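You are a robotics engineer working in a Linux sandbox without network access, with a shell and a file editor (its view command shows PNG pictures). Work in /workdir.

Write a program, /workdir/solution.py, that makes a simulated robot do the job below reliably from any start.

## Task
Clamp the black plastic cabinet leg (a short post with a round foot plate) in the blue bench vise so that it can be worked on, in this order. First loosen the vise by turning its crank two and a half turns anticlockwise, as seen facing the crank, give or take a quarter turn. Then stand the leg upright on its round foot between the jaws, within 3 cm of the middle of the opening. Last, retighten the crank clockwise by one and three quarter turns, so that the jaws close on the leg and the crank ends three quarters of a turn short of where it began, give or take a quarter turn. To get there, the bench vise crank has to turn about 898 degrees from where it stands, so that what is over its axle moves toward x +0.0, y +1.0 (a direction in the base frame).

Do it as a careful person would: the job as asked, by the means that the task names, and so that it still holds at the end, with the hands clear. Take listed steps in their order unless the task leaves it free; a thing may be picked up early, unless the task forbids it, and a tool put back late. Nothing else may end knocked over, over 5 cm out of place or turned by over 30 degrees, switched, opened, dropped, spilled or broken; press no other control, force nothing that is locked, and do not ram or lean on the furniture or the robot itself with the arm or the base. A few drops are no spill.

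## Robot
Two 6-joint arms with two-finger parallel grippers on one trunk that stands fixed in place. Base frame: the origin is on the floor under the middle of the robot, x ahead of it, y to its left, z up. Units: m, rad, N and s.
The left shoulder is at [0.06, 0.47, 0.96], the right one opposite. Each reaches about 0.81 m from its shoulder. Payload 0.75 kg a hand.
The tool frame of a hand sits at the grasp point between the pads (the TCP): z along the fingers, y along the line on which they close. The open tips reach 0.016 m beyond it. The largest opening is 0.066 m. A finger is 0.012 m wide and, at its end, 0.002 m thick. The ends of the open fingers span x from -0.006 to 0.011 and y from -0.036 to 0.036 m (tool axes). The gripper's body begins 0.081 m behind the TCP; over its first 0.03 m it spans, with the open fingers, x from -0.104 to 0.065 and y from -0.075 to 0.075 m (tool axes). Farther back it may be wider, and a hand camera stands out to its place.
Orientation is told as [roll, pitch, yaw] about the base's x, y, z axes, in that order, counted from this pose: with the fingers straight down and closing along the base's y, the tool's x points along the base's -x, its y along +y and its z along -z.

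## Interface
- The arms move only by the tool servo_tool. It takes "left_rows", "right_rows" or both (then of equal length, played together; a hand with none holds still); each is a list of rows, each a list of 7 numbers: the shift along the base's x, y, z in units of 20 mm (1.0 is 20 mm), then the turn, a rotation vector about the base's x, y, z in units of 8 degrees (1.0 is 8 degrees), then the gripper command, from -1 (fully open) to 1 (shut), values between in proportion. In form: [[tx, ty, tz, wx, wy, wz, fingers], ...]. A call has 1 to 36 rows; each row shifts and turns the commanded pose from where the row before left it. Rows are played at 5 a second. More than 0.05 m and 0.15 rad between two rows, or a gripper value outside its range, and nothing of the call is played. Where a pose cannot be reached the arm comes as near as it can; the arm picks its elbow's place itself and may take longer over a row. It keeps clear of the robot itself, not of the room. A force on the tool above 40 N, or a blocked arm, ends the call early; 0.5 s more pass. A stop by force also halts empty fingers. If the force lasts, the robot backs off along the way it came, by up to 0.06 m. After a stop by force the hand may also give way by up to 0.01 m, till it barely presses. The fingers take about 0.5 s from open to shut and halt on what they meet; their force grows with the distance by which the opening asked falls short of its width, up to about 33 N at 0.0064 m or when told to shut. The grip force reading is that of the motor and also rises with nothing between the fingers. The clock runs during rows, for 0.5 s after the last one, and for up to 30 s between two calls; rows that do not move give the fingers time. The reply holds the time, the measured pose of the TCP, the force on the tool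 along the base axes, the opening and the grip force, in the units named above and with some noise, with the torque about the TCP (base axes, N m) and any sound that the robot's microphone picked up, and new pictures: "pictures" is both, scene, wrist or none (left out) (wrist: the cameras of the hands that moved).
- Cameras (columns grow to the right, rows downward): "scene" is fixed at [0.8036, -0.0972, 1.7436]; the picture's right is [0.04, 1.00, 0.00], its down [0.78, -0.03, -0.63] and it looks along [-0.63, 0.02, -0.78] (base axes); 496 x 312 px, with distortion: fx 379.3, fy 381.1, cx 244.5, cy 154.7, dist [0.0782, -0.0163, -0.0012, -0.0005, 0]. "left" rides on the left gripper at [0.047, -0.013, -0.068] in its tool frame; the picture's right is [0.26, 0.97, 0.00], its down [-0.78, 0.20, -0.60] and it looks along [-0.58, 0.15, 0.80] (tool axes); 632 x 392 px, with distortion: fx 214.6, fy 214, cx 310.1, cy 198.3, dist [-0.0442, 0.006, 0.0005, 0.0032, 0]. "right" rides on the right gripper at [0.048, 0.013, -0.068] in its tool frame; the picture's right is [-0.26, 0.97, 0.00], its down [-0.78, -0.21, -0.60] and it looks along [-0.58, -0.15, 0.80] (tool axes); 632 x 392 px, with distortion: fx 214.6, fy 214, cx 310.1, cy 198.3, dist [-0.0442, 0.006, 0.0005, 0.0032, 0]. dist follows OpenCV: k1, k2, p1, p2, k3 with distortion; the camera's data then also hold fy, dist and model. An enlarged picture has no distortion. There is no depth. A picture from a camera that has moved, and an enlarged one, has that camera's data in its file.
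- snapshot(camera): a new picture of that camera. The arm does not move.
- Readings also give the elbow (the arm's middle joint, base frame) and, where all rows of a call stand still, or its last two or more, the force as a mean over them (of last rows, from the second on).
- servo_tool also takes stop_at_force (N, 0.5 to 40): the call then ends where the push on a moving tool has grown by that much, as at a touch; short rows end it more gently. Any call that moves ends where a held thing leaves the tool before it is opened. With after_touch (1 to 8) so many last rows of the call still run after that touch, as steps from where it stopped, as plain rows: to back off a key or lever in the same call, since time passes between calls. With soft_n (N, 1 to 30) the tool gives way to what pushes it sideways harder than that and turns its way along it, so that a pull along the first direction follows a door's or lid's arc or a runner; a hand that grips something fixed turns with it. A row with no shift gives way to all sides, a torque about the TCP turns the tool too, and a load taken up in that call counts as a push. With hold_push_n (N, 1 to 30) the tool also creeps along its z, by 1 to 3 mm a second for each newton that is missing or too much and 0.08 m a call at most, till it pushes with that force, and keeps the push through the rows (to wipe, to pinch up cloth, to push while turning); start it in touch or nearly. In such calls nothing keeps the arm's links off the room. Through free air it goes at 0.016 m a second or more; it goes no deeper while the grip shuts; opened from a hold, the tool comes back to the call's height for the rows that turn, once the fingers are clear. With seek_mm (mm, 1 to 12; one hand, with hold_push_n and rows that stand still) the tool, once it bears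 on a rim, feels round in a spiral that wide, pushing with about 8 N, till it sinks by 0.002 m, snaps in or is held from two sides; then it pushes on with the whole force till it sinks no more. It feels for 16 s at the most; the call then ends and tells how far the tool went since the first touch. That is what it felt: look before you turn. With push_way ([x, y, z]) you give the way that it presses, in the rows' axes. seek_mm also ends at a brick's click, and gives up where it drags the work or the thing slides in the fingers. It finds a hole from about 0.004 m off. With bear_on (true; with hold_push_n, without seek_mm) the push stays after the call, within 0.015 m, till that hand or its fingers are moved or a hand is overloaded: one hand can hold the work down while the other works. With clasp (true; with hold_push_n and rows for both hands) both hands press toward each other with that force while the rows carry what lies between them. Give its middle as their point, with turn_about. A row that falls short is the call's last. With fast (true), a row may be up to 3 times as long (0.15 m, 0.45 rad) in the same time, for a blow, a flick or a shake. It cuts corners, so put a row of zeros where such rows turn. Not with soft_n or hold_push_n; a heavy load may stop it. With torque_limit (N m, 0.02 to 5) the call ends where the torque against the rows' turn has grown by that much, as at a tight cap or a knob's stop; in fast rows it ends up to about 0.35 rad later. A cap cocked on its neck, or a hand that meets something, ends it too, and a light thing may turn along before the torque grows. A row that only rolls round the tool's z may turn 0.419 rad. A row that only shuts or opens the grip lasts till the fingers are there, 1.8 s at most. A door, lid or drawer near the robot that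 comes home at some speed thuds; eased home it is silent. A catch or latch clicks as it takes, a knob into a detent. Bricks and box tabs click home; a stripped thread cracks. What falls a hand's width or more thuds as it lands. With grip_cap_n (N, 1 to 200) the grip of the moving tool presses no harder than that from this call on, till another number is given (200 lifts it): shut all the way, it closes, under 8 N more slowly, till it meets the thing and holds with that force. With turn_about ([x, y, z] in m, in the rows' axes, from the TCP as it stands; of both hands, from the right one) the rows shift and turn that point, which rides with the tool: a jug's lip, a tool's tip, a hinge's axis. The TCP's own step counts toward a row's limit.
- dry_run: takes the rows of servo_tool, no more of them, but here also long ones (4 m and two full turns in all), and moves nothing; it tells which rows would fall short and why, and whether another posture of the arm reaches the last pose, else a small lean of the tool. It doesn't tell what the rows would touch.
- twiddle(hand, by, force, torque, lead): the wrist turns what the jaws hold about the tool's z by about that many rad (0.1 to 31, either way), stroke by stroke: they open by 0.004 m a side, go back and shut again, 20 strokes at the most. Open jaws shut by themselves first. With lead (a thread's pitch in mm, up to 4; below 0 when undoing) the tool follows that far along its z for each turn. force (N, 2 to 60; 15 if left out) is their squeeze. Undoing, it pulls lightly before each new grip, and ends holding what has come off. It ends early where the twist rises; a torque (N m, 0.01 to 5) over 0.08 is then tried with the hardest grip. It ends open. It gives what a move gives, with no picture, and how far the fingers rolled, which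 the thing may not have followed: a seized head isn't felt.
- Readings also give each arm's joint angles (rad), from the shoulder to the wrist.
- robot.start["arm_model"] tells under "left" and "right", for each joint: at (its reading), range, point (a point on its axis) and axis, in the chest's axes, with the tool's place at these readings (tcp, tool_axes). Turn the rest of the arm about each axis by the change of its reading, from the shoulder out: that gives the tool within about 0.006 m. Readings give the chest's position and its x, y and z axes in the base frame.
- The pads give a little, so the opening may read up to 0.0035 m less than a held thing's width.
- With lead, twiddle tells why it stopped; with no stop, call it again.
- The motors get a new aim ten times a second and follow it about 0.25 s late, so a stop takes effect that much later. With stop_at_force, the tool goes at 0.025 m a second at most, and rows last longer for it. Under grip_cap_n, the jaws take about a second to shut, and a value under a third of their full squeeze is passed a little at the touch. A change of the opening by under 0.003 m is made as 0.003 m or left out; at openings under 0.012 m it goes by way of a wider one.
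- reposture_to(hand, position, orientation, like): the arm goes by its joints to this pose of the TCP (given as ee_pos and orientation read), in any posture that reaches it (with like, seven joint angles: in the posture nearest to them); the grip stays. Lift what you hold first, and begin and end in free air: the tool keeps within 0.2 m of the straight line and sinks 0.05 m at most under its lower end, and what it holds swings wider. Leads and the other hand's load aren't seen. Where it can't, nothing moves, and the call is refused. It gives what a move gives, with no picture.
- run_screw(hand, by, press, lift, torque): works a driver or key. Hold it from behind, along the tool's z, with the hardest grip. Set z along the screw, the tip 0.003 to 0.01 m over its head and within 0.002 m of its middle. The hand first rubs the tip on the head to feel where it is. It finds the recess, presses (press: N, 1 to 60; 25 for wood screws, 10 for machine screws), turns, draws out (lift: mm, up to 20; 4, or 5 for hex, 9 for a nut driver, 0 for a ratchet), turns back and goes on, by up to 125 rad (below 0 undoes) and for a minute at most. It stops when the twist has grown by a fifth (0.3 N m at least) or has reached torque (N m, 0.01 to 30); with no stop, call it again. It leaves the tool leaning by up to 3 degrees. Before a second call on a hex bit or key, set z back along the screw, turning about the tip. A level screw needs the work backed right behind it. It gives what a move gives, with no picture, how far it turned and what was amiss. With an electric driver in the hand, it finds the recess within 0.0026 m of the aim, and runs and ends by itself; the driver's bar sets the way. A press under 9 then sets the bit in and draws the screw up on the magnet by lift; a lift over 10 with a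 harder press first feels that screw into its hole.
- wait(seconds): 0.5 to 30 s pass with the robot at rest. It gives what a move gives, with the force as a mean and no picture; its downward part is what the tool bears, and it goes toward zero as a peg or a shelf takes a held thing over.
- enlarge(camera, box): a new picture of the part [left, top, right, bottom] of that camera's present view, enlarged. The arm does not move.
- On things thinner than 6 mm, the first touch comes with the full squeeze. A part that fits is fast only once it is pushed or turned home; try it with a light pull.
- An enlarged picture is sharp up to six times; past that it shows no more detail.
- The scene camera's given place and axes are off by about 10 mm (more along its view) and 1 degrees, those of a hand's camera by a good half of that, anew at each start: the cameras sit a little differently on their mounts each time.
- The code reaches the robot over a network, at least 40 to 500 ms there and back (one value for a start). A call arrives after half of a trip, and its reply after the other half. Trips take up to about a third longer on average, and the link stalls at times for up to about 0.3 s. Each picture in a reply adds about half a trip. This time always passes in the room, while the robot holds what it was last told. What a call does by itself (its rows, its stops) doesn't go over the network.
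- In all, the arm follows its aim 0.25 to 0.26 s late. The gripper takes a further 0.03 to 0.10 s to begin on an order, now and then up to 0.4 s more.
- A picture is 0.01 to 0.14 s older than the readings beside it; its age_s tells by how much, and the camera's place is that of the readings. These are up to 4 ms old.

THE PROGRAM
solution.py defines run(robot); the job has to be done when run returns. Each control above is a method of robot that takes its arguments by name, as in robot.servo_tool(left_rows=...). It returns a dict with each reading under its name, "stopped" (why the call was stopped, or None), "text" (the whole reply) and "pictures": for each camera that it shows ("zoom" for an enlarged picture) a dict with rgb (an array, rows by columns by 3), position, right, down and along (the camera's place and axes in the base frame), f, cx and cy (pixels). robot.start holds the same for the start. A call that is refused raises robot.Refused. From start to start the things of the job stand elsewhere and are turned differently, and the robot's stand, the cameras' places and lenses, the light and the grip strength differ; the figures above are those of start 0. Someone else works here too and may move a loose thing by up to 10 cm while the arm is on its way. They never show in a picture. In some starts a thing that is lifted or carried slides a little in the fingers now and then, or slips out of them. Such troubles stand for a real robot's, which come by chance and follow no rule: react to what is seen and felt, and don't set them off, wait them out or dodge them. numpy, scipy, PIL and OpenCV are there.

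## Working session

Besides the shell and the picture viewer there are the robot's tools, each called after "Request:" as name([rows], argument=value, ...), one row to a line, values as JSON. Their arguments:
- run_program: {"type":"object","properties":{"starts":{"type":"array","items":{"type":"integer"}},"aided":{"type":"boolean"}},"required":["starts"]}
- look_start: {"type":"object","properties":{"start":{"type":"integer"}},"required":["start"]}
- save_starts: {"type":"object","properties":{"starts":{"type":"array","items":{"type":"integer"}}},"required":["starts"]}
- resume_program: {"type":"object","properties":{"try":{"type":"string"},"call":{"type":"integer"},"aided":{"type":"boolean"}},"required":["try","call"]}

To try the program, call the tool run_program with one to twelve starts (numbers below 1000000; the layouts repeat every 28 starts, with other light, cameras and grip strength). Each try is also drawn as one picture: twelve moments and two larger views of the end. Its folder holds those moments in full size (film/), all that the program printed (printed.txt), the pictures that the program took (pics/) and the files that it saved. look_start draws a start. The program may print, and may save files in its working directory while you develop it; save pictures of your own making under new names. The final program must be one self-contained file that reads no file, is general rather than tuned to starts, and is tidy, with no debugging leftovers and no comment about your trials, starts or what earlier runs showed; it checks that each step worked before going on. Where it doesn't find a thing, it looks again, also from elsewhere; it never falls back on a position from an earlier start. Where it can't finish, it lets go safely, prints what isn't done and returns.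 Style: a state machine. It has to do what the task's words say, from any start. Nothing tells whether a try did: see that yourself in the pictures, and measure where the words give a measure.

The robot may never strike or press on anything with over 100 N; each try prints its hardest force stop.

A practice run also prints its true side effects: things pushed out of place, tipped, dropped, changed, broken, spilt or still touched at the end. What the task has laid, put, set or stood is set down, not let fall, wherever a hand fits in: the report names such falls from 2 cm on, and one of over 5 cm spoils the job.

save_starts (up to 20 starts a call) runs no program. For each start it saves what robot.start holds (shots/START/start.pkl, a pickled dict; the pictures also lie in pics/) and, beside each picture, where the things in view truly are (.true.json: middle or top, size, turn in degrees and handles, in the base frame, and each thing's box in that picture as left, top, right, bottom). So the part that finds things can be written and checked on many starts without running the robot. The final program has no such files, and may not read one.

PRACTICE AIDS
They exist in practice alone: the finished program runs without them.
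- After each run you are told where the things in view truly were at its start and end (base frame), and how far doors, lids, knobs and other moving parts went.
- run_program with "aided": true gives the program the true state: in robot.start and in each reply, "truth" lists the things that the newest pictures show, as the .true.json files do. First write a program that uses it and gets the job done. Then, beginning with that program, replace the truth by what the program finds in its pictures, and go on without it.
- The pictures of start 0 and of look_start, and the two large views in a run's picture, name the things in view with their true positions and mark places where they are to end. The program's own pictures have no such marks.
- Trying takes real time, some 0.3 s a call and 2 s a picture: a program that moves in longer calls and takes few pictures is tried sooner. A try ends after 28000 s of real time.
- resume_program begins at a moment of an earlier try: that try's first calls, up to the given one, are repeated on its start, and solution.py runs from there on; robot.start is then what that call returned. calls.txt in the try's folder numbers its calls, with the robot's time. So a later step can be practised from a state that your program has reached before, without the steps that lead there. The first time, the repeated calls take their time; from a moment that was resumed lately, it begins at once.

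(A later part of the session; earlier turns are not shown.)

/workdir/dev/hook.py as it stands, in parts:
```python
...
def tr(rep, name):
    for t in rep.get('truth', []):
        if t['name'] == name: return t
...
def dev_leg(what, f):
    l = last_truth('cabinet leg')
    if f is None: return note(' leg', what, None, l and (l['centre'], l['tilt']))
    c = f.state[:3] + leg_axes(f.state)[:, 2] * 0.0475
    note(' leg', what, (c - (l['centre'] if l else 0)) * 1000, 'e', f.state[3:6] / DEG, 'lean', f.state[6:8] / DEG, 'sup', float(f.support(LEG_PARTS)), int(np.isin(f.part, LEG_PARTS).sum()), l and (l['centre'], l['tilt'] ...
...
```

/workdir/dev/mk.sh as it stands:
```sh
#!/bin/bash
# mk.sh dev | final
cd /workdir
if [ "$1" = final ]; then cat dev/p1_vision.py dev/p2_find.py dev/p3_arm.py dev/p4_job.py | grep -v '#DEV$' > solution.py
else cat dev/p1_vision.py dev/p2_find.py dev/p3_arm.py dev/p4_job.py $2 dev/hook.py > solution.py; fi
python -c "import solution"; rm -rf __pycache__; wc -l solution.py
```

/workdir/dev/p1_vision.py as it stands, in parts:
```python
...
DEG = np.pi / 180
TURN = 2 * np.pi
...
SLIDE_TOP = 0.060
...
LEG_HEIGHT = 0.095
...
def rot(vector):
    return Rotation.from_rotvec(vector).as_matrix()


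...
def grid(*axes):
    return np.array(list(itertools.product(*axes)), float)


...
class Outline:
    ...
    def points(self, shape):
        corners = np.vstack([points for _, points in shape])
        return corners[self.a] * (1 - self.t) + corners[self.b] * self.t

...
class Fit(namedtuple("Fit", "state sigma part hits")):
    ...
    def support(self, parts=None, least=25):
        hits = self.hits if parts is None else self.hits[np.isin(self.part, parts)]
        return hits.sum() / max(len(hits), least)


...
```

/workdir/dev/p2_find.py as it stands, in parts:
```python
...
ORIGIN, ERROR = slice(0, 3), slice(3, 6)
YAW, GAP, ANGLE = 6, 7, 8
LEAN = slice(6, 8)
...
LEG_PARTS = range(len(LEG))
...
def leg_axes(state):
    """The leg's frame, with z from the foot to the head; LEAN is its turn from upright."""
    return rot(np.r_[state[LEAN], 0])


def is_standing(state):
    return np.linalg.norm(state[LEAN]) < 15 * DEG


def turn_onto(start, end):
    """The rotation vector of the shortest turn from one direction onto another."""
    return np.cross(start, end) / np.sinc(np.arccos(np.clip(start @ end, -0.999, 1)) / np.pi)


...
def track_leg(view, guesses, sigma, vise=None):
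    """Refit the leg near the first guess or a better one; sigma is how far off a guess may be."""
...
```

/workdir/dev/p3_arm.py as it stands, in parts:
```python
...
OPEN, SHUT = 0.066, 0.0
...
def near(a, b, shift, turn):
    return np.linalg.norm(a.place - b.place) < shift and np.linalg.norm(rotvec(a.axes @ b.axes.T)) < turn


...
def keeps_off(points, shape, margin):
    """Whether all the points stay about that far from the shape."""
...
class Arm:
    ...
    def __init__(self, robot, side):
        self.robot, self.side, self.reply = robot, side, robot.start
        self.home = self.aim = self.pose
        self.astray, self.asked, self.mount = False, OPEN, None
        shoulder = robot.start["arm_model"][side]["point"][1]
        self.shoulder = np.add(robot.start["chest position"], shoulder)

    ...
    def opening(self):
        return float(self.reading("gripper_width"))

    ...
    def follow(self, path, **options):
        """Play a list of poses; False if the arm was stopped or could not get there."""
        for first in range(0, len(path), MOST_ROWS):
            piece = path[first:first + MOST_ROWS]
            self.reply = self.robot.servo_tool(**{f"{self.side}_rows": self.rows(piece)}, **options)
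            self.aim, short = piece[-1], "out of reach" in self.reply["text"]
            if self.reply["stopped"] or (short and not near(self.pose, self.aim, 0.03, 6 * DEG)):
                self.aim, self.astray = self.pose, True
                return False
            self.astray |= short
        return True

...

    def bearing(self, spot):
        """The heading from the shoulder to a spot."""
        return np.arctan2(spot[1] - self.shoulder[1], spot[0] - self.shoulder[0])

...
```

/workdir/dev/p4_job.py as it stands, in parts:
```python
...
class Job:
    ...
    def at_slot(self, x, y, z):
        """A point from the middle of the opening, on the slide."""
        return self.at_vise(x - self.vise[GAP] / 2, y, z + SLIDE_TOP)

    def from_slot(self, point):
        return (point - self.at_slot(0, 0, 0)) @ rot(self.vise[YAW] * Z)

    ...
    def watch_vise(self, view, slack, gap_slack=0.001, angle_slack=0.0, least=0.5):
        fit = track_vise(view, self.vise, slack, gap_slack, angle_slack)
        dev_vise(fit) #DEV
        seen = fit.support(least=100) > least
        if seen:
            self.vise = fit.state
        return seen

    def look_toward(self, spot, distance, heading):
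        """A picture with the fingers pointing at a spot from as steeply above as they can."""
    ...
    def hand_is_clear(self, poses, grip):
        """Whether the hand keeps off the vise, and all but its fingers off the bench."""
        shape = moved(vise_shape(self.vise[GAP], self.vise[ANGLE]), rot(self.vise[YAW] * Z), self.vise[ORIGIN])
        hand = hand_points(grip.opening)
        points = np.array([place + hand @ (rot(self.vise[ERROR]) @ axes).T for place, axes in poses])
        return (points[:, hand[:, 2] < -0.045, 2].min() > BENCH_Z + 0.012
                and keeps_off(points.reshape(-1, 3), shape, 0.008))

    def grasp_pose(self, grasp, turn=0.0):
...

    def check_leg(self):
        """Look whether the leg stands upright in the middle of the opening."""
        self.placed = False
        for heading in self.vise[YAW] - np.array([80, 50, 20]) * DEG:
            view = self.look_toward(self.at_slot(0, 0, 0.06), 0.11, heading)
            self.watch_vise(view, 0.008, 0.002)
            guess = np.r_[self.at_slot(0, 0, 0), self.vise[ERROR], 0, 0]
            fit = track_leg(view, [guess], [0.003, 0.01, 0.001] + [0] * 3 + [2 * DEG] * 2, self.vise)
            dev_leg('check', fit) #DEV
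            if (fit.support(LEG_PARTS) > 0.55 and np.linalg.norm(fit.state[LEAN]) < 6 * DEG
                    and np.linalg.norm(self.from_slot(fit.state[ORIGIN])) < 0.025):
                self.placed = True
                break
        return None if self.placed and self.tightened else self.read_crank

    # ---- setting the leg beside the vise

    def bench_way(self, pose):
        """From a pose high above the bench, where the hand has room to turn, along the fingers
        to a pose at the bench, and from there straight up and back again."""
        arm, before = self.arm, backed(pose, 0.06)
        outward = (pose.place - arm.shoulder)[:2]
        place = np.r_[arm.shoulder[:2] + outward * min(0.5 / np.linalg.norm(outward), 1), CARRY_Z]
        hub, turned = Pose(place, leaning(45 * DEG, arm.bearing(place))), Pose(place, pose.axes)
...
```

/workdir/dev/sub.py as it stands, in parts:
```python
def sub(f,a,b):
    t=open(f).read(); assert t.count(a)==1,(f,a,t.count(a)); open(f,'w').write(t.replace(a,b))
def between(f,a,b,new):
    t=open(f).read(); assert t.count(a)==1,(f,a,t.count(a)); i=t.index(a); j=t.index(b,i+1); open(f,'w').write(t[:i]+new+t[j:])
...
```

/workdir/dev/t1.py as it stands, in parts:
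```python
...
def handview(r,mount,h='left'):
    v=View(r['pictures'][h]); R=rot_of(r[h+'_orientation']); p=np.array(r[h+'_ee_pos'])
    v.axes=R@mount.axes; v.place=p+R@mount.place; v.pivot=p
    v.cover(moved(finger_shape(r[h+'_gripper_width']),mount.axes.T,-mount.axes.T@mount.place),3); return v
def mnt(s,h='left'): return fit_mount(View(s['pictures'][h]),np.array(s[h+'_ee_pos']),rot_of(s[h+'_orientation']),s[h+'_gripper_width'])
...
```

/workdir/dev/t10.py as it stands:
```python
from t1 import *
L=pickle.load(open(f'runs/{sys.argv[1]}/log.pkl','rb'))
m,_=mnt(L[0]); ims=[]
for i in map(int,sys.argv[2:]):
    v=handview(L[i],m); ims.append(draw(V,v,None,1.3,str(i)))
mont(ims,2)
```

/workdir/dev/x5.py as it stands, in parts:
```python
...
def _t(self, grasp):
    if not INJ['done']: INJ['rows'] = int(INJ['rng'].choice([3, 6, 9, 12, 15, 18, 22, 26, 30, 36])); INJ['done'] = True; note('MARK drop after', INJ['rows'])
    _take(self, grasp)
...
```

View /workdir/v/c.png

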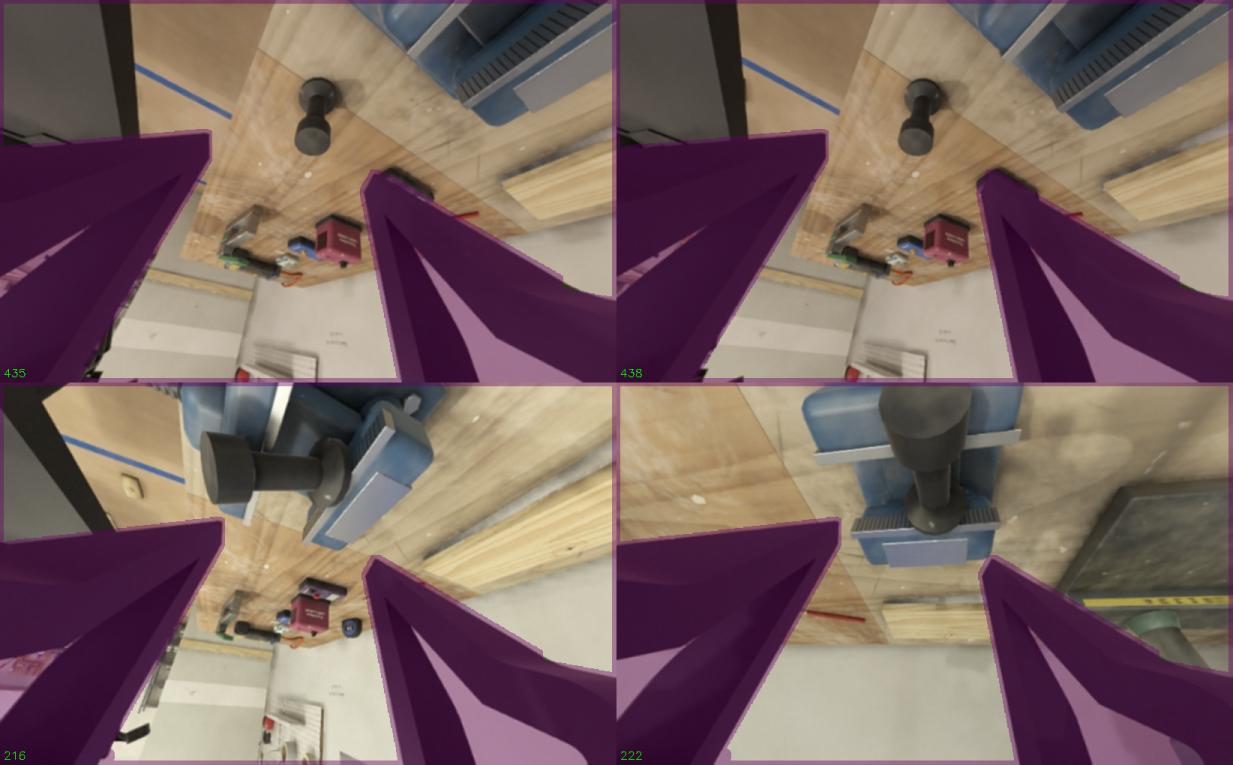

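```bash
cd /workdir; export OMP_NUM_THREADS=1 OPENBLAS_NUM_THREADS=1; grep -E '^\[(41[0-9]|42[0-9]|43[0-9])\]' runs/028_start1162/out.txt | cut -c1-170; cat dev/t14.py
```

```text
[415]  vise [ 6.8 -4.7 -1.2] [-0.9 -2.3  4.6] yaw 1.92 gap 57.62 ang 762 sup 0.61 71
[415]  leg near [ -0.8 -11.6  -2.4] e [-2.8 -1.2  0.8] lean [-47.4 -81.5] sup 0.78 96 ([0.452, 0.446, 0.901], 94)
[420]  leg held [ 1.1  0.6 -3.9] e [-1.2 -2.6  4.1] lean [   2.3 -104.7] sup 0.96 78 ([0.455, 0.45, 1.113], 104)
[428] put [-2.3 -0.5  6.2] true [ -38.5 -178.   -59.5] tilt 1 yaw 1.0 w 36.0 F [-3.  2. 10.]
[431] STATE find_leg
[432]  leg scene [ -7.8 -14.3   0.6] e [-0.  -0.1  0. ] lean [0. 0.] sup 0.84 21 ([0.462, 0.072, 0.927], 0)
[435]  vise [-1.4 -3.1 -0.5] [-1.3 -0.6  2.4] yaw 1.92 gap 57.88 ang 762 sup 0.44 236
[435]  leg scan None ([0.462, 0.072, 0.927], 0)
[438]  vise [ 1.3  5.9 -3.7] [-3.6 -0.6  0.3] yaw 1.92 gap 58.07 ang 762 sup 0.79 208
[438]  leg scan [ 6.3  5.2 -3.4] e [-3.4 -0.3  0.4] lean [0. 0.] sup 0.97 58 ([0.462, 0.072, 0.927], 0)
[438] STATE pick_leg
from t1 import *
ims=[]
for a in sys.argv[1:]:
    run,i=a.split(':'); i=int(i)
    L=pickle.load(open(f'runs/{run}/log.pkl','rb')); r=L[i]
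    side=[k for k in r['pictures']][0]
    v=View(r['pictures']['scene']) if side=='scene' else handview(r,mnt(L[0],side)[0],side)
    c=np.array(tr(r,'cabinet leg')['centre']); t=time.time()
    lying=[np.r_[0,0,0.88+FOOT_RADIUS,0,0,0,LYING_LEAN*np.cos(a),LYING_LEAN*np.sin(a)] for a in np.arange(18)*TURN/18]
    C=scan_bench(v,leg_builder(v),lying,0.06,4,around(c+0.02,0.2)); F=[track_leg(v,[s],[0.006]*3+[DEG]*3+[0.1]*2) for s in C]
    print(a,round(time.time()-t,1),[(round(np.linalg.norm(f.state[:3]+0.0475*leg_axes(f.state)[:,2]-c)*1000),round(float(f.support(LEG_PARTS)),2)) for f in F])
    ims.append(draw(V,v,sum([leg_builder(v)(f.state) for f in F[:2]],[]),1.3 if side!='scene' else 1.6,a))
mont(ims,2)
```

```bash
cd /workdir; export OMP_NUM_THREADS=1 OPENBLAS_NUM_THREADS=1; cat > dev/t17.py <<'E'
from t1 import *
import re
for a in sys.argv[1:]:
    run,calls=a.split(':')
    L=pickle.load(open(f'runs/{run}/log.pkl','rb')); m=mnt(L[0])[0]
    O=np.array(tr(L[0],'bench vise jaw')['centre'])+[0.0735,0,-0.073]
    for i in map(int,calls.split(',')):
        l=[l for l in open(f'runs/{run}/out.txt') if l.startswith(f'[{i}]  vise')][0]
        n=[float(x) for x in re.findall(r'-?\d+\.?\d*',l)][1:]
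        vise=np.r_[O+np.array(n[:3])/1000,np.array(n[3:7])*DEG,n[7]/1000,n[8]*DEG]
        v=handview(L[i],m); t=time.time(); tl=tr(L[i],'cabinet leg'); c=np.array(tl['centre'])
        slot=vise[ORIGIN]+[-vise[GAP]/2,0,SLIDE_TOP]
        fits=[]
        for h in np.arange(8)*TURN/8:
            G=[]
            for tilt in np.array([20,35,50,65,80])*DEG:
                axis=rot(h*Z)@rot(tilt*Y)@Z
                middle=slot+0.02*axis*[1,1,0]+(0.05+0.01*abs(axis[0]))*Z
                G.append(np.r_[middle-LEG_HEIGHT/2*axis,vise[ERROR],turn_onto(Z,axis)[:2]])
            fits.append(track_leg(v,G,[0.008]*3+[0]*3+[0.2]*2,vise))
        fits.sort(key=lambda f:-f.support(LEG_PARTS,60))
        print(run,i,tl['tilt'],round(time.time()-t,1),[(round(np.linalg.norm(f.state[:3]+0.0475*leg_axes(f.state)[:,2]-c)*1000),round(np.linalg.norm(f.state[LEAN])/DEG),round(float(f.support(LEG_PARTS,60)),2)) for f in fits[:4]])
E
python dev/t17.py 028_start1159:216,219,222 028_start1165:218,221,224 028_start1162:238,241,244 028_start1156:227,230,233
```

```text
028_start1159 216 60 3.6 [(12, 61, 0.53), (15, 62, 0.36), (24, 45, 0.35), (30, 38, 0.28)]
028_start1159 219 60 3.8 [(2, 60, 0.8), (33, 14, 0.36), (20, 31, 0.35), (34, 24, 0.31)]
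028_start1159 222 60 3.7 [(19, 9, 0.45), (16, 20, 0.3), (18, 35, 0.28), (16, 19, 0.26)]
028_start1165 218 69 3.3 [(1, 60, 0.56), (23, 66, 0.38), (16, 37, 0.32), (30, 93, 0.32)]
028_start1165 221 69 3.5 [(24, 36, 0.48), (21, 83, 0.43), (20, 73, 0.4), (17, 64, 0.33)]
028_start1165 224 69 3.1 [(21, 31, 0.52), (23, 21, 0.33), (12, 53, 0.33), (41, 24, 0.28)]
028_start1162 238 94 3.5 [(219, 89, 0.35), (245, 36, 0.29), (233, 33, 0.28), (200, 76, 0.25)]
028_start1162 241 94 3.6 [(231, 45, 0.3), (234, 17, 0.29), (210, 77, 0.29), (229, 24, 0.26)]
028_start1162 244 94 3.4 [(217, 95, 0.46), (230, 21, 0.3), (229, 20, 0.29), (232, 37, 0.28)]
028_start1156 227 94 3.0 [(1012, 89, 0.31), (1005, 23, 0.23), (1014, 21, 0.23), (1008, 20, 0.22)]
028_start1156 230 94 3.1 [(1016, 75, 0.36), (1005, 18, 0.29), (1006, 19, 0.28), (1006, 18, 0.27)]
028_start1156 233 94 3.3 [(1013, 84, 0.29), (1013, 46, 0.28), (1006, 28, 0.27), (1016, 71, 0.19)]
```

```bash
cd /workdir; export OMP_NUM_THREADS=1 OPENBLAS_NUM_THREADS=1; python - <<'E'
s=open('dev/t17.py').read()
a=s.index("        fits=[]"); b=s.index("        fits.sort")
s=s[:a]+'''        G=[]
        for h,tilt in grid(np.arange(18)*TURN/18,np.arange(15,91,15)*DEG):
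            axis=rot(h*Z)@rot(tilt*Y)@Z
            middle=slot+0.02*axis*[1,1,0]+(0.05+0.01*abs(axis[0]))*Z
            G.append(np.r_[middle-LEG_HEIGHT/2*axis,vise[ERROR],turn_onto(Z,axis)[:2]])
        fits=[track_leg(v,G,[0.008]*3+[DEG]*3+[0.2]*2,vise)]
        for _ in range(2): fits.append(track_leg(v,[fits[-1].state],[0.004]*3+[DEG]*3+[0.2]*2,vise))
'''+s[b:].replace("        fits.sort(key=lambda f:-f.support(LEG_PARTS,60))\n","")
open('dev/t17.py','w').write(s)
E
python dev/t17.py 028_start1159:216,219,222 028_start1165:218,221,224 028_start1162:238,241,244
```

```text
028_start1159 216 60 2.9 [(3, 61, 0.87), (3, 61, 0.88), (3, 61, 0.88)]
028_start1159 219 60 3.0 [(2, 61, 0.8), (2, 61, 0.79), (2, 61, 0.78)]
028_start1159 222 60 3.1 [(2, 60, 0.87), (2, 60, 0.88), (2, 60, 0.89)]
028_start1165 218 69 2.9 [(4, 71, 0.77), (4, 71, 0.75), (4, 71, 0.76)]
028_start1165 221 69 3.0 [(6, 69, 0.59), (4, 70, 0.81), (3, 70, 0.82)]
028_start1165 224 69 2.8 [(22, 29, 0.22), (22, 29, 0.27), (22, 29, 0.27)]
028_start1162 238 94 3.0 [(243, 43, 0.32), (244, 43, 0.3), (245, 43, 0.33)]
028_start1162 241 94 2.8 [(231, 40, 0.35), (231, 39, 0.39), (231, 39, 0.38)]
028_start1162 244 94 2.9 [(232, 37, 0.25), (231, 37, 0.3), (230, 38, 0.29)]
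```

```bash
cd /workdir; export OMP_NUM_THREADS=1 OPENBLAS_NUM_THREADS=1; cp dev/p4_job.py dev/p4_v27.txt; cat dev/sub.py; cat >> dev/p2_find.py <<'E'


def scan_jaws(view, slot, vise):
    """The leg leaning on a jaw with its foot in the opening, or None."""
    guesses = []
    for heading, tilt in grid(np.arange(18) * TURN / 18, np.arange(15, 91, 15) * DEG):
        axis = rot(heading * Z) @ rot(tilt * Y) @ Z
        middle = slot + 0.02 * axis * [1, 1, 0] + 0.055 * Z
        guesses.append(np.r_[middle - LEG_HEIGHT / 2 * axis, vise[ERROR], turn_onto(Z, axis)[:2]])
    fit = track_leg(view, guesses, [0.008] * 3 + [DEG] * 3 + [0.2] * 2, vise)
    return fit if fit.support(LEG_PARTS, 60) > 0.65 else None
E
python - <<'E'
s=open('dev/t17.py').read()
a=s.index("        G=[]"); b=s.index("        print(run")
s=s[:a]+"        f=scan_jaws(v,slot,vise); fits=[f] if f else []\n"+s[b:]
open('dev/t17.py','w').write(s)
E
python dev/t17.py 028_start1159:229,232,235,238 028_start1165:231,234,237,240 028_start1156:240,243,246
```

```text
def sub(f,a,b):
    t=open(f).read(); assert t.count(a)==1,(f,a,t.count(a)); open(f,'w').write(t.replace(a,b))
def between(f,a,b,new):
    t=open(f).read(); assert t.count(a)==1,(f,a,t.count(a)); i=t.index(a); j=t.index(b,i+1); open(f,'w').write(t[:i]+new+t[j:])
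p1,p2,p3,p4=('/workdir/dev/'+n for n in ('p1_vision.py','p2_find.py','p3_arm.py','p4_job.py'))
028_start1159 229 60 2.1 []
028_start1159 232 60 2.1 []
028_start1159 235 60 2.1 []
028_start1159 238 60 2.4 []
028_start1165 231 69 2.0 []
028_start1165 234 69 1.9 []
028_start1165 237 69 1.8 []
028_start1165 240 69 2.1 []
028_start1156 240 94 1.7 []
028_start1156 243 94 2.0 []
028_start1156 246 94 1.9 []
```

```bash
cd /workdir; export OMP_NUM_THREADS=1 OPENBLAS_NUM_THREADS=1; grep -E '^\[(229|232|235|238)\]  vise' runs/028_start1159/out.txt; python dev/t10.py 028_start1159 229 232 235 238; python -c "
import cv2; cv2.imwrite('v/a.png',cv2.resize(cv2.imread('v/a.png'),None,fx=0.65,fy=0.65,interpolation=cv2.INTER_AREA))"
```

```text
[229]  vise [ 2.1  7.4 -1.7] [ 0.8 -1.6 -1.1] yaw 2.32 gap 57.64 ang 761 sup 0.81 267
[232]  vise [ 1.4  6.6 -2. ] [ 0.6 -1.4 -1.1] yaw 2.32 gap 57.70 ang 761 sup 0.72 221
[235]  vise [ 1.3  7.2 -2.8] [ 0.9 -1.3 -1. ] yaw 2.32 gap 57.71 ang 761 sup 0.75 185
[238]  vise [-3.1  8.1 -3.3] [ 0.5 -1.6 -1.4] yaw 2.32 gap 57.84 ang 761 sup 0.63 261
```

View /workdir/v/a.png

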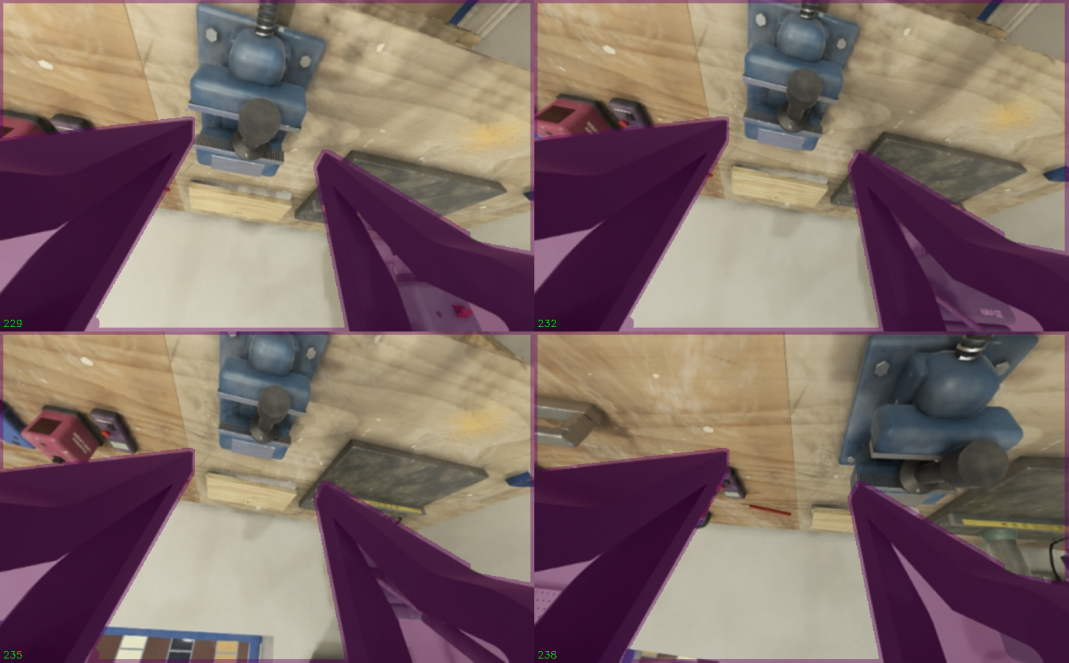

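```bash
cd /workdir/dev; python - <<'E'
from sub import *
between(p4,"    def check_leg(self):","    # ---- setting the leg beside",'''    def check_leg(self):
        """Look whether the leg stands upright in the middle of the opening."""
        self.placed = False
        for heading in self.vise[YAW] - np.array([80, 50, 20]) * DEG:
            view = self.look_toward(self.at_slot(0, 0, 0.06), 0.11, heading)
            self.watch_vise(view, 0.008, 0.002)
            guess = np.r_[self.at_slot(0, 0, 0), self.vise[ERROR], 0, 0]
            fit = track_leg(view, [guess], [0.003, 0.01, 0.001] + [0] * 3 + [2 * DEG] * 2, self.vise)
            dev_leg('check', fit) #DEV
            if (fit.support(LEG_PARTS) > 0.55 and np.linalg.norm(fit.state[LEAN]) < 6 * DEG
                    and np.linalg.norm(self.from_slot(fit.state[ORIGIN])) < 0.025):
                self.placed = True
                return None if self.tightened else self.read_crank
            fit = None if self.tightened else scan_jaws(view, self.at_slot(0, 0, 0), self.vise)
            dev_leg('aslant', fit) #DEV
            if fit and not is_standing(fit.state):
                self.leg = fit.state
                return self.stage_leg
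        return self.read_crank

''')
sub(p3,"        self.astray, self.asked, self.mount = False, OPEN, None\n","        self.astray, self.asked, self.mount, self.bumps = False, OPEN, None, []\n")
sub(p3,"""                self.aim, self.astray = self.pose, True
                return False
""","""                self.aim, self.astray = self.pose, True
                self.bumps.append(self.aim)
                return False
""")
sub(p3,"""    def bearing(self, spot):""",'''    def has_bumped(self, pose):
        return any(near(pose, bump, 0.03, 12 * DEG) for bump in self.bumps)

    def bearing(self, spot):''')
sub(p4,'''        """Whether the hand keeps off the vise, and all but its fingers off the bench."""
''','''        """Whether the hand keeps off the vise and whatever has stopped it before,
        and all but its fingers off the bench."""
''')
sub(p4,"""                and keeps_off(points.reshape(-1, 3), shape, 0.008))""","""                and keeps_off(points.reshape(-1, 3), shape, 0.008)
                and not any(map(self.arm.has_bumped, poses)))""")
E
cd ..; sed -i 's/\[3, 6, 9, 12, 15, 18, 22, 26, 30, 36\]/[3, 6, 9, 12, 15, 18, 22, 26, 30, 36]/' dev/x5.py; bash dev/mk.sh dev dev/x5.py
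```

```text
1493 solution.py
```

Request:
run_program(starts=[1153,1159,1165,1170,1173,1176], aided=true)

```text
start 1153: the program ran to its end; ended at 993 s after 420 calls; force stops 0; side effects: leveller on the floor; leveller was dropped, not set down; picture: runs/029_start1153/film.png
truly, at the start (base frame, m): bench vise crank middle [0.363, 0.172, 0.899], turned to 3378.0 degrees (shut 0.0, open 4200.0); cabinet leg middle [0.55, -0.036, 0.927], turned -174.0 degrees; bench vise throat top [0.53, 0.2, 0.94], turned -90.0 degrees; staple gun lever middle [0.542, -0.375, 1.006], turned to -0.0 degrees (shut 0.0, open 19.0); staple gun middle [0.54, -0.39, 0.932], turned -98.0 degrees; bench vise jaw middle [0.506, 0.2, 0.953], slid to 0.0563 (shut 0.0, open 0.07)
truly, at the end (base frame, m): bench vise crank middle [0.348, 0.227, 0.962], turned to 2479.8 degrees (shut 0.0, open 4200.0); cabinet leg middle [0.329, -0.226, 0.021], turned -16.0 degrees; staple gun lever middle [0.542, -0.375, 1.006], turned to -0.0 degrees (shut 0.0, open 19.0); staple gun middle [0.54, -0.39, 0.932], turned -98.0 degrees; bench vise jaw middle [0.491, 0.2, 0.953], slid to 0.0413 (shut 0.0, open 0.07)
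truly, parts that move: bench vise crank turns from 0 (shut) to 4200 (open) degrees: 3378 at the start, 2479.8 to 3378.3 on the way, 2479.8 at the end; staple gun lever turns from 0 (shut) to 19 (open) degrees: -0 at the start, -0 to -0 on the way, -0 at the end; bench vise jaw slides from 0 (shut) to 70 (open) mm: 56.3 at the start, 41.3 to 56.3 on the way, 41.3 at the end; hinge borer feed lever turns from 0 (shut) to 60 (open) degrees: -0 at the start, -0 to -0 on the way, -0 at the end; hinge borer switch slides from 0 (shut) to 14 (open) mm: -0 at the start, -0 to -0 on the way, -0 at the end; hinge borer quill slides from 0 (shut) to 60 (open) mm: -0 at the start, -0 to -0 on the way, -0 at the end; laser measure switch slides from 0 (shut) to 14 (open) mm: 0 at the start, 0 to 0 on the way, 0 at the end; laser measure measure key slides from 0 (shut) to 3 (open) mm: -0 at the start, -0 to -0 on the way, -0 at the end
Not done: standing the leg in it, retightening it (the leg is nowhere to be seen).

start 1159: the program ran to its end; ended at 689 s after 460 calls; force stops 0; side effects: none; picture: runs/029_start1159/film.png
truly, at the start (base frame, m): bench vise crank middle [0.363, 0.222, 0.899], turned to 3378.0 degrees (shut 0.0, open 4200.0); cabinet leg middle [0.567, 0.031, 0.927], turned -82.0 degrees; bench vise throat top [0.53, 0.25, 0.94], turned -90.0 degrees; bench vise jaw middle [0.506, 0.25, 0.953], slid to 0.0563 (shut 0.0, open 0.07); staple gun lever middle [0.542, -0.325, 1.006], turned to -0.0 degrees (shut 0.0, open 19.0); staple gun middle [0.54, -0.34, 0.932], turned -98.0 degrees
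truly, at the end (base frame, m): bench vise crank middle [0.359, 0.291, 0.92], turned to 3136.8 degrees (shut 0.0, open 4200.0); cabinet leg middle [0.556, 0.251, 0.988], turned 67.0 degrees; bench vise throat top [0.53, 0.25, 0.94], turned -90.0 degrees; bench vise jaw middle [0.502, 0.25, 0.953], slid to 0.0523 (shut 0.0, open 0.07); staple gun lever middle [0.542, -0.325, 1.006], turned to -0.0 degrees (shut 0.0, open 19.0); staple gun middle [0.54, -0.34, 0.932], turned -98.0 degrees
truly, parts that move: bench vise crank turns from 0 (shut) to 4200 (open) degrees: 3378 at the start, 2478.8 to 3378 on the way, 3136.8 at the end; bench vise jaw slides from 0 (shut) to 70 (open) mm: 56.3 at the start, 41.3 to 56.3 on the way, 52.3 at the end; staple gun lever turns from 0 (shut) to 19 (open) degrees: -0 at the start, -0 to -0 on the way, -0 at the end; hinge borer quill slides from 0 (shut) to 60 (open) mm: -0 at the start, -0 to -0 on the way, -0 at the end; hinge borer bit turns from 0 (shut) to 360 (open) degrees: 0 at the start, 0 to 0 on the way, 0 at the end; laser measure switch slides from 0 (shut) to 14 (open) mm: 0 at the start, 0 to 0 on the way, 0 at the end; laser measure measure key slides from 0 (shut) to 3 (open) mm: -0 at the start, -0 to -0 on the way, -0 at the end; line laser switch slides from 0 (shut) to 14 (open) mm: -0 at the start, -0 to -0 on the way, -0 at the end
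Done: the leg is clamped upright in the vise.

start 1165: the program ran to its end; ended at 684 s after 428 calls; force stops 0; side effects: none; picture: runs/029_start1165/film.png
truly, at the start (base frame, m): bench vise crank middle [0.363, 0.172, 0.899], turned to 3378.0 degrees (shut 0.0, open 4200.0); cabinet leg middle [0.525, -0.064, 0.927], turned 86.0 degrees; bench vise throat top [0.53, 0.2, 0.94], turned -90.0 degrees; staple gun lever middle [0.542, -0.375, 1.006], turned to -0.0 degrees (shut 0.0, open 19.0); staple gun middle [0.54, -0.39, 0.932], turned -98.0 degrees; bench vise jaw middle [0.506, 0.2, 0.953], slid to 0.0563 (shut 0.0, open 0.07)
truly, at the end (base frame, m): bench vise crank middle [0.359, 0.241, 0.923], turned to 3140.1 degrees (shut 0.0, open 4200.0); cabinet leg middle [0.556, 0.202, 0.988], turned 23.0 degrees; staple gun lever middle [0.542, -0.375, 1.006], turned to -0.0 degrees (shut 0.0, open 19.0); staple gun middle [0.54, -0.39, 0.932], turned -98.0 degrees; bench vise jaw middle [0.502, 0.2, 0.953], slid to 0.0523 (shut 0.0, open 0.07)
truly, parts that move: bench vise crank turns from 0 (shut) to 4200 (open) degrees: 3378 at the start, 2481.7 to 3379.7 on the way, 3140.1 at the end; staple gun lever turns from 0 (shut) to 19 (open) degrees: -0 at the start, -0 to -0 on the way, -0 at the end; bench vise jaw slides from 0 (shut) to 70 (open) mm: 56.3 at the start, 41.4 to 56.3 on the way, 52.3 at the end; hinge borer feed lever turns from 0 (shut) to 60 (open) degrees: -0 at the start, -0 to -0 on the way, -0 at the end; hinge borer switch slides from 0 (shut) to 14 (open) mm: -0 at the start, -0 to -0 on the way, -0 at the end; hinge borer quill slides from 0 (shut) to 60 (open) mm: -0 at the start, -0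 to -0 on the way, -0 at the end; line laser switch slides from 0 (shut) to 14 (open) mm: -0 at the start, -0 to -0 on the way, -0 at the end; laser measure switch slides from 0 (shut) to 14 (open) mm: 0 at the start, 0 to 0 on the way, 0 at the end
Done: the leg is clamped upright in the vise.

start 1170: the program ran to its end; ended at 625 s after 304 calls; force stops 0; side effects: leveller was dropped, not set down; picture: runs/029_start1170/film.png
truly, at the start (base frame, m): bench vise crank middle [0.313, 0.172, 0.899], turned to 3378.0 degrees (shut 0.0, open 4200.0); cabinet leg middle [0.507, -0.033, 0.927], turned -160.0 degrees; bench vise throat top [0.48, 0.2, 0.94], turned -90.0 degrees; staple gun lever middle [0.492, -0.375, 1.006], turned to -0.0 degrees (shut 0.0, open 19.0); staple gun middle [0.49, -0.39, 0.932], turned -98.0 degrees; bench vise jaw middle [0.456, 0.2, 0.953], slid to 0.0563 (shut 0.0, open 0.07); hinge borer feed lever middle [0.648, 0.555, 1.224], turned to -0.0 degrees (shut 0.0, open 60.0); hinge borer switch middle [0.664, 0.65, 1.143], slid to -0.0 (shut 0.0, open 0.014)
truly, at the end (base frame, m): bench vise crank middle [0.298, 0.226, 0.962], turned to 2480.8 degrees (shut 0.0, open 4200.0); cabinet leg middle [0.732, 0.115, 0.901], turned -103.0 degrees; bench vise throat top [0.48, 0.2, 0.94], turned -90.0 degrees; staple gun lever middle [0.492, -0.375, 1.006], turned to -0.0 degrees (shut 0.0, open 19.0); staple gun middle [0.49, -0.39, 0.932], turned -98.0 degrees; bench vise jaw middle [0.441, 0.2, 0.953], slid to 0.0413 (shut 0.0, open 0.07); hinge borer feed lever middle [0.648, 0.555, 1.224], turned to -0.0 degrees (shut 0.0, open 60.0)
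truly, parts that move: bench vise crank turns from 0 (shut) to 4200 (open) degrees: 3378 at the start, 2480.8 to 3379.1 on the way, 2480.8 at the end; staple gun lever turns from 0 (shut) to 19 (open) degrees: -0 at the start, -0 to -0 on the way, -0 at the end; bench vise jaw slides from 0 (shut) to 70 (open) mm: 56.3 at the start, 41.3 to 56.3 on the way, 41.3 at the end; hinge borer feed lever turns from 0 (shut) to 60 (open) degrees: -0 at the start, -0 to -0 on the way, -0 at the end; hinge borer switch slides from 0 (shut) to 14 (open) mm: -0 at the start, -0 to -0 on the way, -0 at the end; hinge borer quill slides from 0 (shut) to 60 (open) mm: -0 at the start, -0 to -0 on the way, -0 at the end; hinge borer bit turns from 0 (shut) to 360 (open) degrees: 0 at the start, 0 to 0 on the way, 0 at the end; laser measure switch slides from 0 (shut) to 14 (open) mm: 0 at the start, 0 to 0 on the way, 0 at the end
Not done: standing the leg in it, retightening it (the leg is out of reach).

start 1173: the program ran to its end; ended at 794 s after 357 calls; force stops 0; side effects: leveller was dropped, not set down; picture: runs/029_start1173/film.png
truly, at the start (base frame, m): bench vise crank middle [0.263, 0.222, 0.899], turned to 3378.0 degrees (shut 0.0, open 4200.0); cabinet leg middle [0.453, 0.003, 0.927], turned -110.0 degrees; bench vise throat top [0.43, 0.25, 0.94], turned -90.0 degrees; bench vise jaw middle [0.406, 0.25, 0.953], slid to 0.0563 (shut 0.0, open 0.07); staple gun lever middle [0.442, -0.325, 1.006], turned to -0.0 degrees (shut 0.0, open 19.0); staple gun middle [0.44, -0.34, 0.932], turned -98.0 degrees; brad nailer trigger middle [0.57, -0.678, 0.91], slid to -0.0 (shut 0.0, open 0.008); brad nailer middle [0.599, -0.692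, 0.91], turned -90.0 degrees; stud finder switch middle [0.663, -0.365, 0.916], slid to 0.0 (shut 0.0, open 0.014)
truly, at the end (base frame, m): bench vise crank middle [0.248, 0.277, 0.962], turned to 2479.6 degrees (shut 0.0, open 4200.0); cabinet leg middle [0.472, 0.256, 0.998], turned -141.0 degrees; bench vise throat top [0.43, 0.25, 0.94], turned -90.0 degrees; bench vise jaw middle [0.391, 0.25, 0.953], slid to 0.0413 (shut 0.0, open 0.07); staple gun lever middle [0.442, -0.325, 1.006], turned to -0.0 degrees (shut 0.0, open 19.0); staple gun middle [0.44, -0.34, 0.932], turned -98.0 degrees; brad nailer trigger middle [0.57, -0.678, 0.91], slid to -0.0 (shut 0.0, open 0.008); brad nailer middle [0.599, -0.692, 0.91], turned -90.0 degrees; stud finder switch middle [0.663, -0.365, 0.916], slid to 0.0 (shut 0.0, open 0.014)
truly, parts that move: bench vise crank turns from 0 (shut) to 4200 (open) degrees: 3378 at the start, 2479.6 to 3378.5 on the way, 2479.6 at the end; bench vise jaw slides from 0 (shut) to 70 (open) mm: 56.3 at the start, 41.3 to 56.3 on the way, 41.3 at the end; staple gun lever turns from 0 (shut) to 19 (open) degrees: -0 at the start, -0 to -0 on the way, -0 at the end; brad nailer trigger slides from 0 (shut) to 8 (open) mm: -0 at the start, -0 to -0 on the way, -0 at the end; stud finder switch slides from 0 (shut) to 14 (open) mm: 0 at the start, 0 to 0 on the way, 0 at the end; laser measure switch slides from 0 (shut) to 14 (open) mm: 0 at the start, 0 to 0 on the way, 0 at the end; laser measure measure key slides from 0 (shut) to 3 (open) mm: -0 at the start, -0 to -0 on the way, -0 at the end; line laser switch slides from 0 (shut) to 14 (open) mm: -0 at the start, -0 to -0 on the way, -0 at the end
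Not done: standing the leg in it, retightening it (the leg is nowhere to be seen).

start 1176: the program ran to its end; ended at 645 s after 424 calls; force stops 0; side effects: none; picture: runs/029_start1176/film.png
truly, at the start (base frame, m): bench vise crank middle [0.263, 0.172, 0.899], turned to 3378.0 degrees (shut 0.0, open 4200.0); cabinet leg middle [0.425, 0.066, 0.927], turned 96.0 degrees; bench vise throat top [0.43, 0.2, 0.94], turned -90.0 degrees; staple gun lever middle [0.442, -0.375, 1.006], turned to -0.0 degrees (shut 0.0, open 19.0); staple gun middle [0.44, -0.39, 0.932], turned -98.0 degrees; bench vise jaw middle [0.406, 0.2, 0.953], slid to 0.0563 (shut 0.0, open 0.07); hinge borer feed lever middle [0.598, 0.555, 1.224], turned to -0.0 degrees (shut 0.0, open 60.0); stud finder switch middle [0.663, -0.415, 0.916], slid to 0.0 (shut 0.0, open 0.014)
truly, at the end (base frame, m): bench vise crank middle [0.259, 0.241, 0.922], turned to 3138.3 degrees (shut 0.0, open 4200.0); cabinet leg middle [0.456, 0.203, 0.988], turned 23.0 degrees; bench vise throat top [0.43, 0.2, 0.94], turned -90.0 degrees; staple gun lever middle [0.442, -0.375, 1.006], turned to -0.0 degrees (shut 0.0, open 19.0); bench vise jaw middle [0.402, 0.2, 0.953], slid to 0.0523 (shut 0.0, open 0.07); staple gun middle [0.44, -0.39, 0.932], turned -98.0 degrees; stud finder switch middle [0.663, -0.415, 0.916], slid to 0.0 (shut 0.0, open 0.014)
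truly, parts that move: bench vise crank turns from 0 (shut) to 4200 (open) degrees: 3378 at the start, 2479.3 to 3378.4 on the way, 3138.3 at the end; staple gun lever turns from 0 (shut) to 19 (open) degrees: -0 at the start, -0 to -0 on the way, -0 at the end; bench vise jaw slides from 0 (shut) to 70 (open) mm: 56.3 at the start, 41.3 to 56.3 on the way, 52.3 at the end; hinge borer feed lever turns from 0 (shut) to 60 (open) degrees: -0 at the start, -0 to -0 on the way, -0 at the end; stud finder switch slides from 0 (shut) to 14 (open) mm: 0 at the start, 0 to 0 on the way, 0 at the end; laser measure switch slides from 0 (shut) to 14 (open) mm: 0 at the start, 0 to 0 on the way, 0 at the end; laser measure measure key slides from 0 (shut) to 3 (open) mm: -0 at the start, -0 to -0 on the way, -0 at the end; line laser switch slides from 0 (shut) to 14 (open) mm: -0 at the start, -0 to -0 on the way, -0 at the end
Done: the leg is clamped upright in the vise.
```

```bash
cd /workdir; for r in runs/029*; do echo $r $(grep STATE $r/out.txt | awk '{print $3}' | tail -n +6 | tr '\n' ' '); grep -E 'MARK dropped|!!' $r/out.txt | cut -c1-160; done; for s in 1173 1153; do echo == $s; sed -n '/MARK dropped/,$p' runs/029_start$s/out.txt | grep -v '  vise' | cut -c1-170 | head -22; done
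```

```text
runs/029_start1153 find_leg pick_leg find_leg pick_leg place_leg give_leg_back check_leg read_crank find_leg stage_leg change_hands calibrate find_leg stage_leg change_hands find_leg change_hands find_leg change_hands find_leg change_hands find_leg
[207] MARK dropped [ -43.9 -200.6  175.7]
[292] !! ["right hand out of reach, approached as far as the arm can: row 11 (row 11: the arm can't take that pose from this posture; short by 0.0 m and 0.087 r
[308] !! ["right hand out of reach, approached as far as the arm can: row 19 (row 19: the arm can't take that pose from this posture; short by 0.0 m and 0.105 r
[312] !! ["right hand out of reach, approached as far as the arm can: row 2 (row 2: the arm can't take that pose from this posture; short by 0.023 m and 0.087 r
runs/029_start1159 find_leg pick_leg find_leg pick_leg place_leg give_leg_back check_leg stage_leg find_leg pick_leg place_leg check_leg read_crank tighten read_crank check_leg
[207] MARK dropped [-26.8  16.4 202.5]
runs/029_start1165 find_leg pick_leg find_leg pick_leg place_leg give_leg_back check_leg read_crank find_leg pick_leg place_leg check_leg read_crank tighten read_crank check_leg
[213] MARK dropped [ -60.2 -264.3  105.9]
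runs/029_start1170 find_leg pick_leg find_leg pick_leg place_leg give_leg_back check_leg read_crank find_leg stage_leg change_hands calibrate find_leg stage_leg change_hands find_leg stage_leg change_hands find_leg stage_leg
[7] !! ['stopped in row 5 (left hand): the arm was blocked; the commanded pose is now the measured one']
[222] MARK dropped [-36.  -72.2 223.1]
runs/029_start1173 find_leg pick_leg find_leg pick_leg place_leg give_leg_back check_leg read_crank find_leg change_hands calibrate find_leg change_hands find_leg change_hands find_leg
[231] MARK dropped [-28.2  15.6 211.2]
runs/029_start1176 find_leg pick_leg find_leg pick_leg place_leg give_leg_back find_leg pick_leg place_leg check_leg read_crank tighten read_crank check_leg
[211] MARK dropped [-34.6   8.2 221.1]
== 1173
[231] MARK dropped [-28.2  15.6 211.2]
[235] STATE give_leg_back
[238] STATE check_leg
[241]  leg check [-24.2   2.  -13.3] e [ 0.  -2.6 -0.1] lean [ 0.4 -2. ] sup 0.15 67 ([0.472, 0.256, 0.998], 59)
[241]  leg aslant None ([0.472, 0.256, 0.998], 59)
[244]  leg check [-20.4   1.6 -13.1] e [-0.1 -2.8 -0.4] lean [-0.  -0.5] sup 0.17 64 ([0.472, 0.256, 0.998], 59)
[244]  leg aslant None ([0.472, 0.256, 0.998], 59)
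[247]  leg check [-19.5  -3.2 -13.9] e [ 0.  -2.4 -0.7] lean [ 0.1 -0.1] sup 0.20 60 ([0.472, 0.256, 0.998], 59)
[247]  leg aslant None ([0.472, 0.256, 0.998], 59)
[247] STATE read_crank
[250] crank 40 0.53 0.27
[250] STATE find_leg
[251]  leg scene [ 218.3 -445.9  -97.7] e [-0.1 -0.1  0.1] lean [89.4 31.8] sup 0.72 25 ([0.472, 0.256, 0.998], 59)
[252]  leg scan None ([0.472, 0.256, 0.998], 59)
[255]  leg scan None ([0.472, 0.256, 0.998], 59)
[258]  leg scan None ([0.472, 0.256, 0.998], 59)
[261]  leg scan None ([0.472, 0.256, 0.998], 59)
[264]  leg scan None ([0.472, 0.256, 0.998], 59)
[267]  leg scan None ([0.472, 0.256, 0.998], 59)
[270]  leg scan None ([0.472, 0.256, 0.998], 59)
[273]  leg scan None ([0.472, 0.256, 0.998], 59)
[276]  leg scan None ([0.472, 0.256, 0.998], 59)
== 1153
[207] MARK dropped [ -43.9 -200.6  175.7]
[210] gate 0.04 [-1.7 -4.9  2. ] [ 0.   0.  34.5] true [  39.5 -294.   -86.5] tilt 94 yaw 39.0 w 0.0 F [-4.  3. -9.]
[210] STATE give_leg_back
[213] STATE check_leg
[216]  leg check [-47.6 321.2  90.2] e [ 3.9 -2.5 -0.1] lean [-0.1 -3.5] sup 0.20 74 ([0.59, -0.094, 0.901], 94)
[216]  leg aslant None ([0.59, -0.094, 0.901], 94)
[219]  leg check [-37.3 295.7  88.2] e [ 3.3 -2.9 -1.2] lean [-0.2  1. ] sup 0.20 69 ([0.59, -0.094, 0.901], 94)
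[219]  leg aslant None ([0.59, -0.094, 0.901], 94)
[222]  leg check [-40.1 280.8  84.7] e [ 2.8 -3.3 -0.7] lean [ 1.1 -0.6] sup 0.10 58 ([0.59, -0.094, 0.901], 94)
[222]  leg aslant None ([0.59, -0.094, 0.901], 94)
[222] STATE read_crank
[225] crank 40 0.50 0.22
[225] STATE find_leg
[226]  leg scene [-17.2  14.9  -0.5] e [-0.   0.2  0. ] lean [73.7 59.8] sup 1.00 25 ([0.59, -0.094, 0.901], 94)
[229]  leg scan [-1.8  6.5  0.2] e [ 0.8 -4.3 -1.8] lean [77.4 50.8] sup 0.86 50 ([0.59, -0.094, 0.901], 94)
[229] STATE stage_leg
[229] grasps 0
[229] STATE change_hands
[230] STATE calibrate
[230] STATE find_leg
[231]  leg scene [-16.9  16.1  -0.5] e [0.  0.1 0. ] lean [73.7 59.8] sup 1.00 25 ([0.59, -0.094, 0.901], 94)
[234]  leg scan [-12.  -10.    1.5] e [-0.   0.2 -0.1] lean [78.6 47.8] sup 0.71 59 ([0.59, -0.094, 0.901], 94)
```

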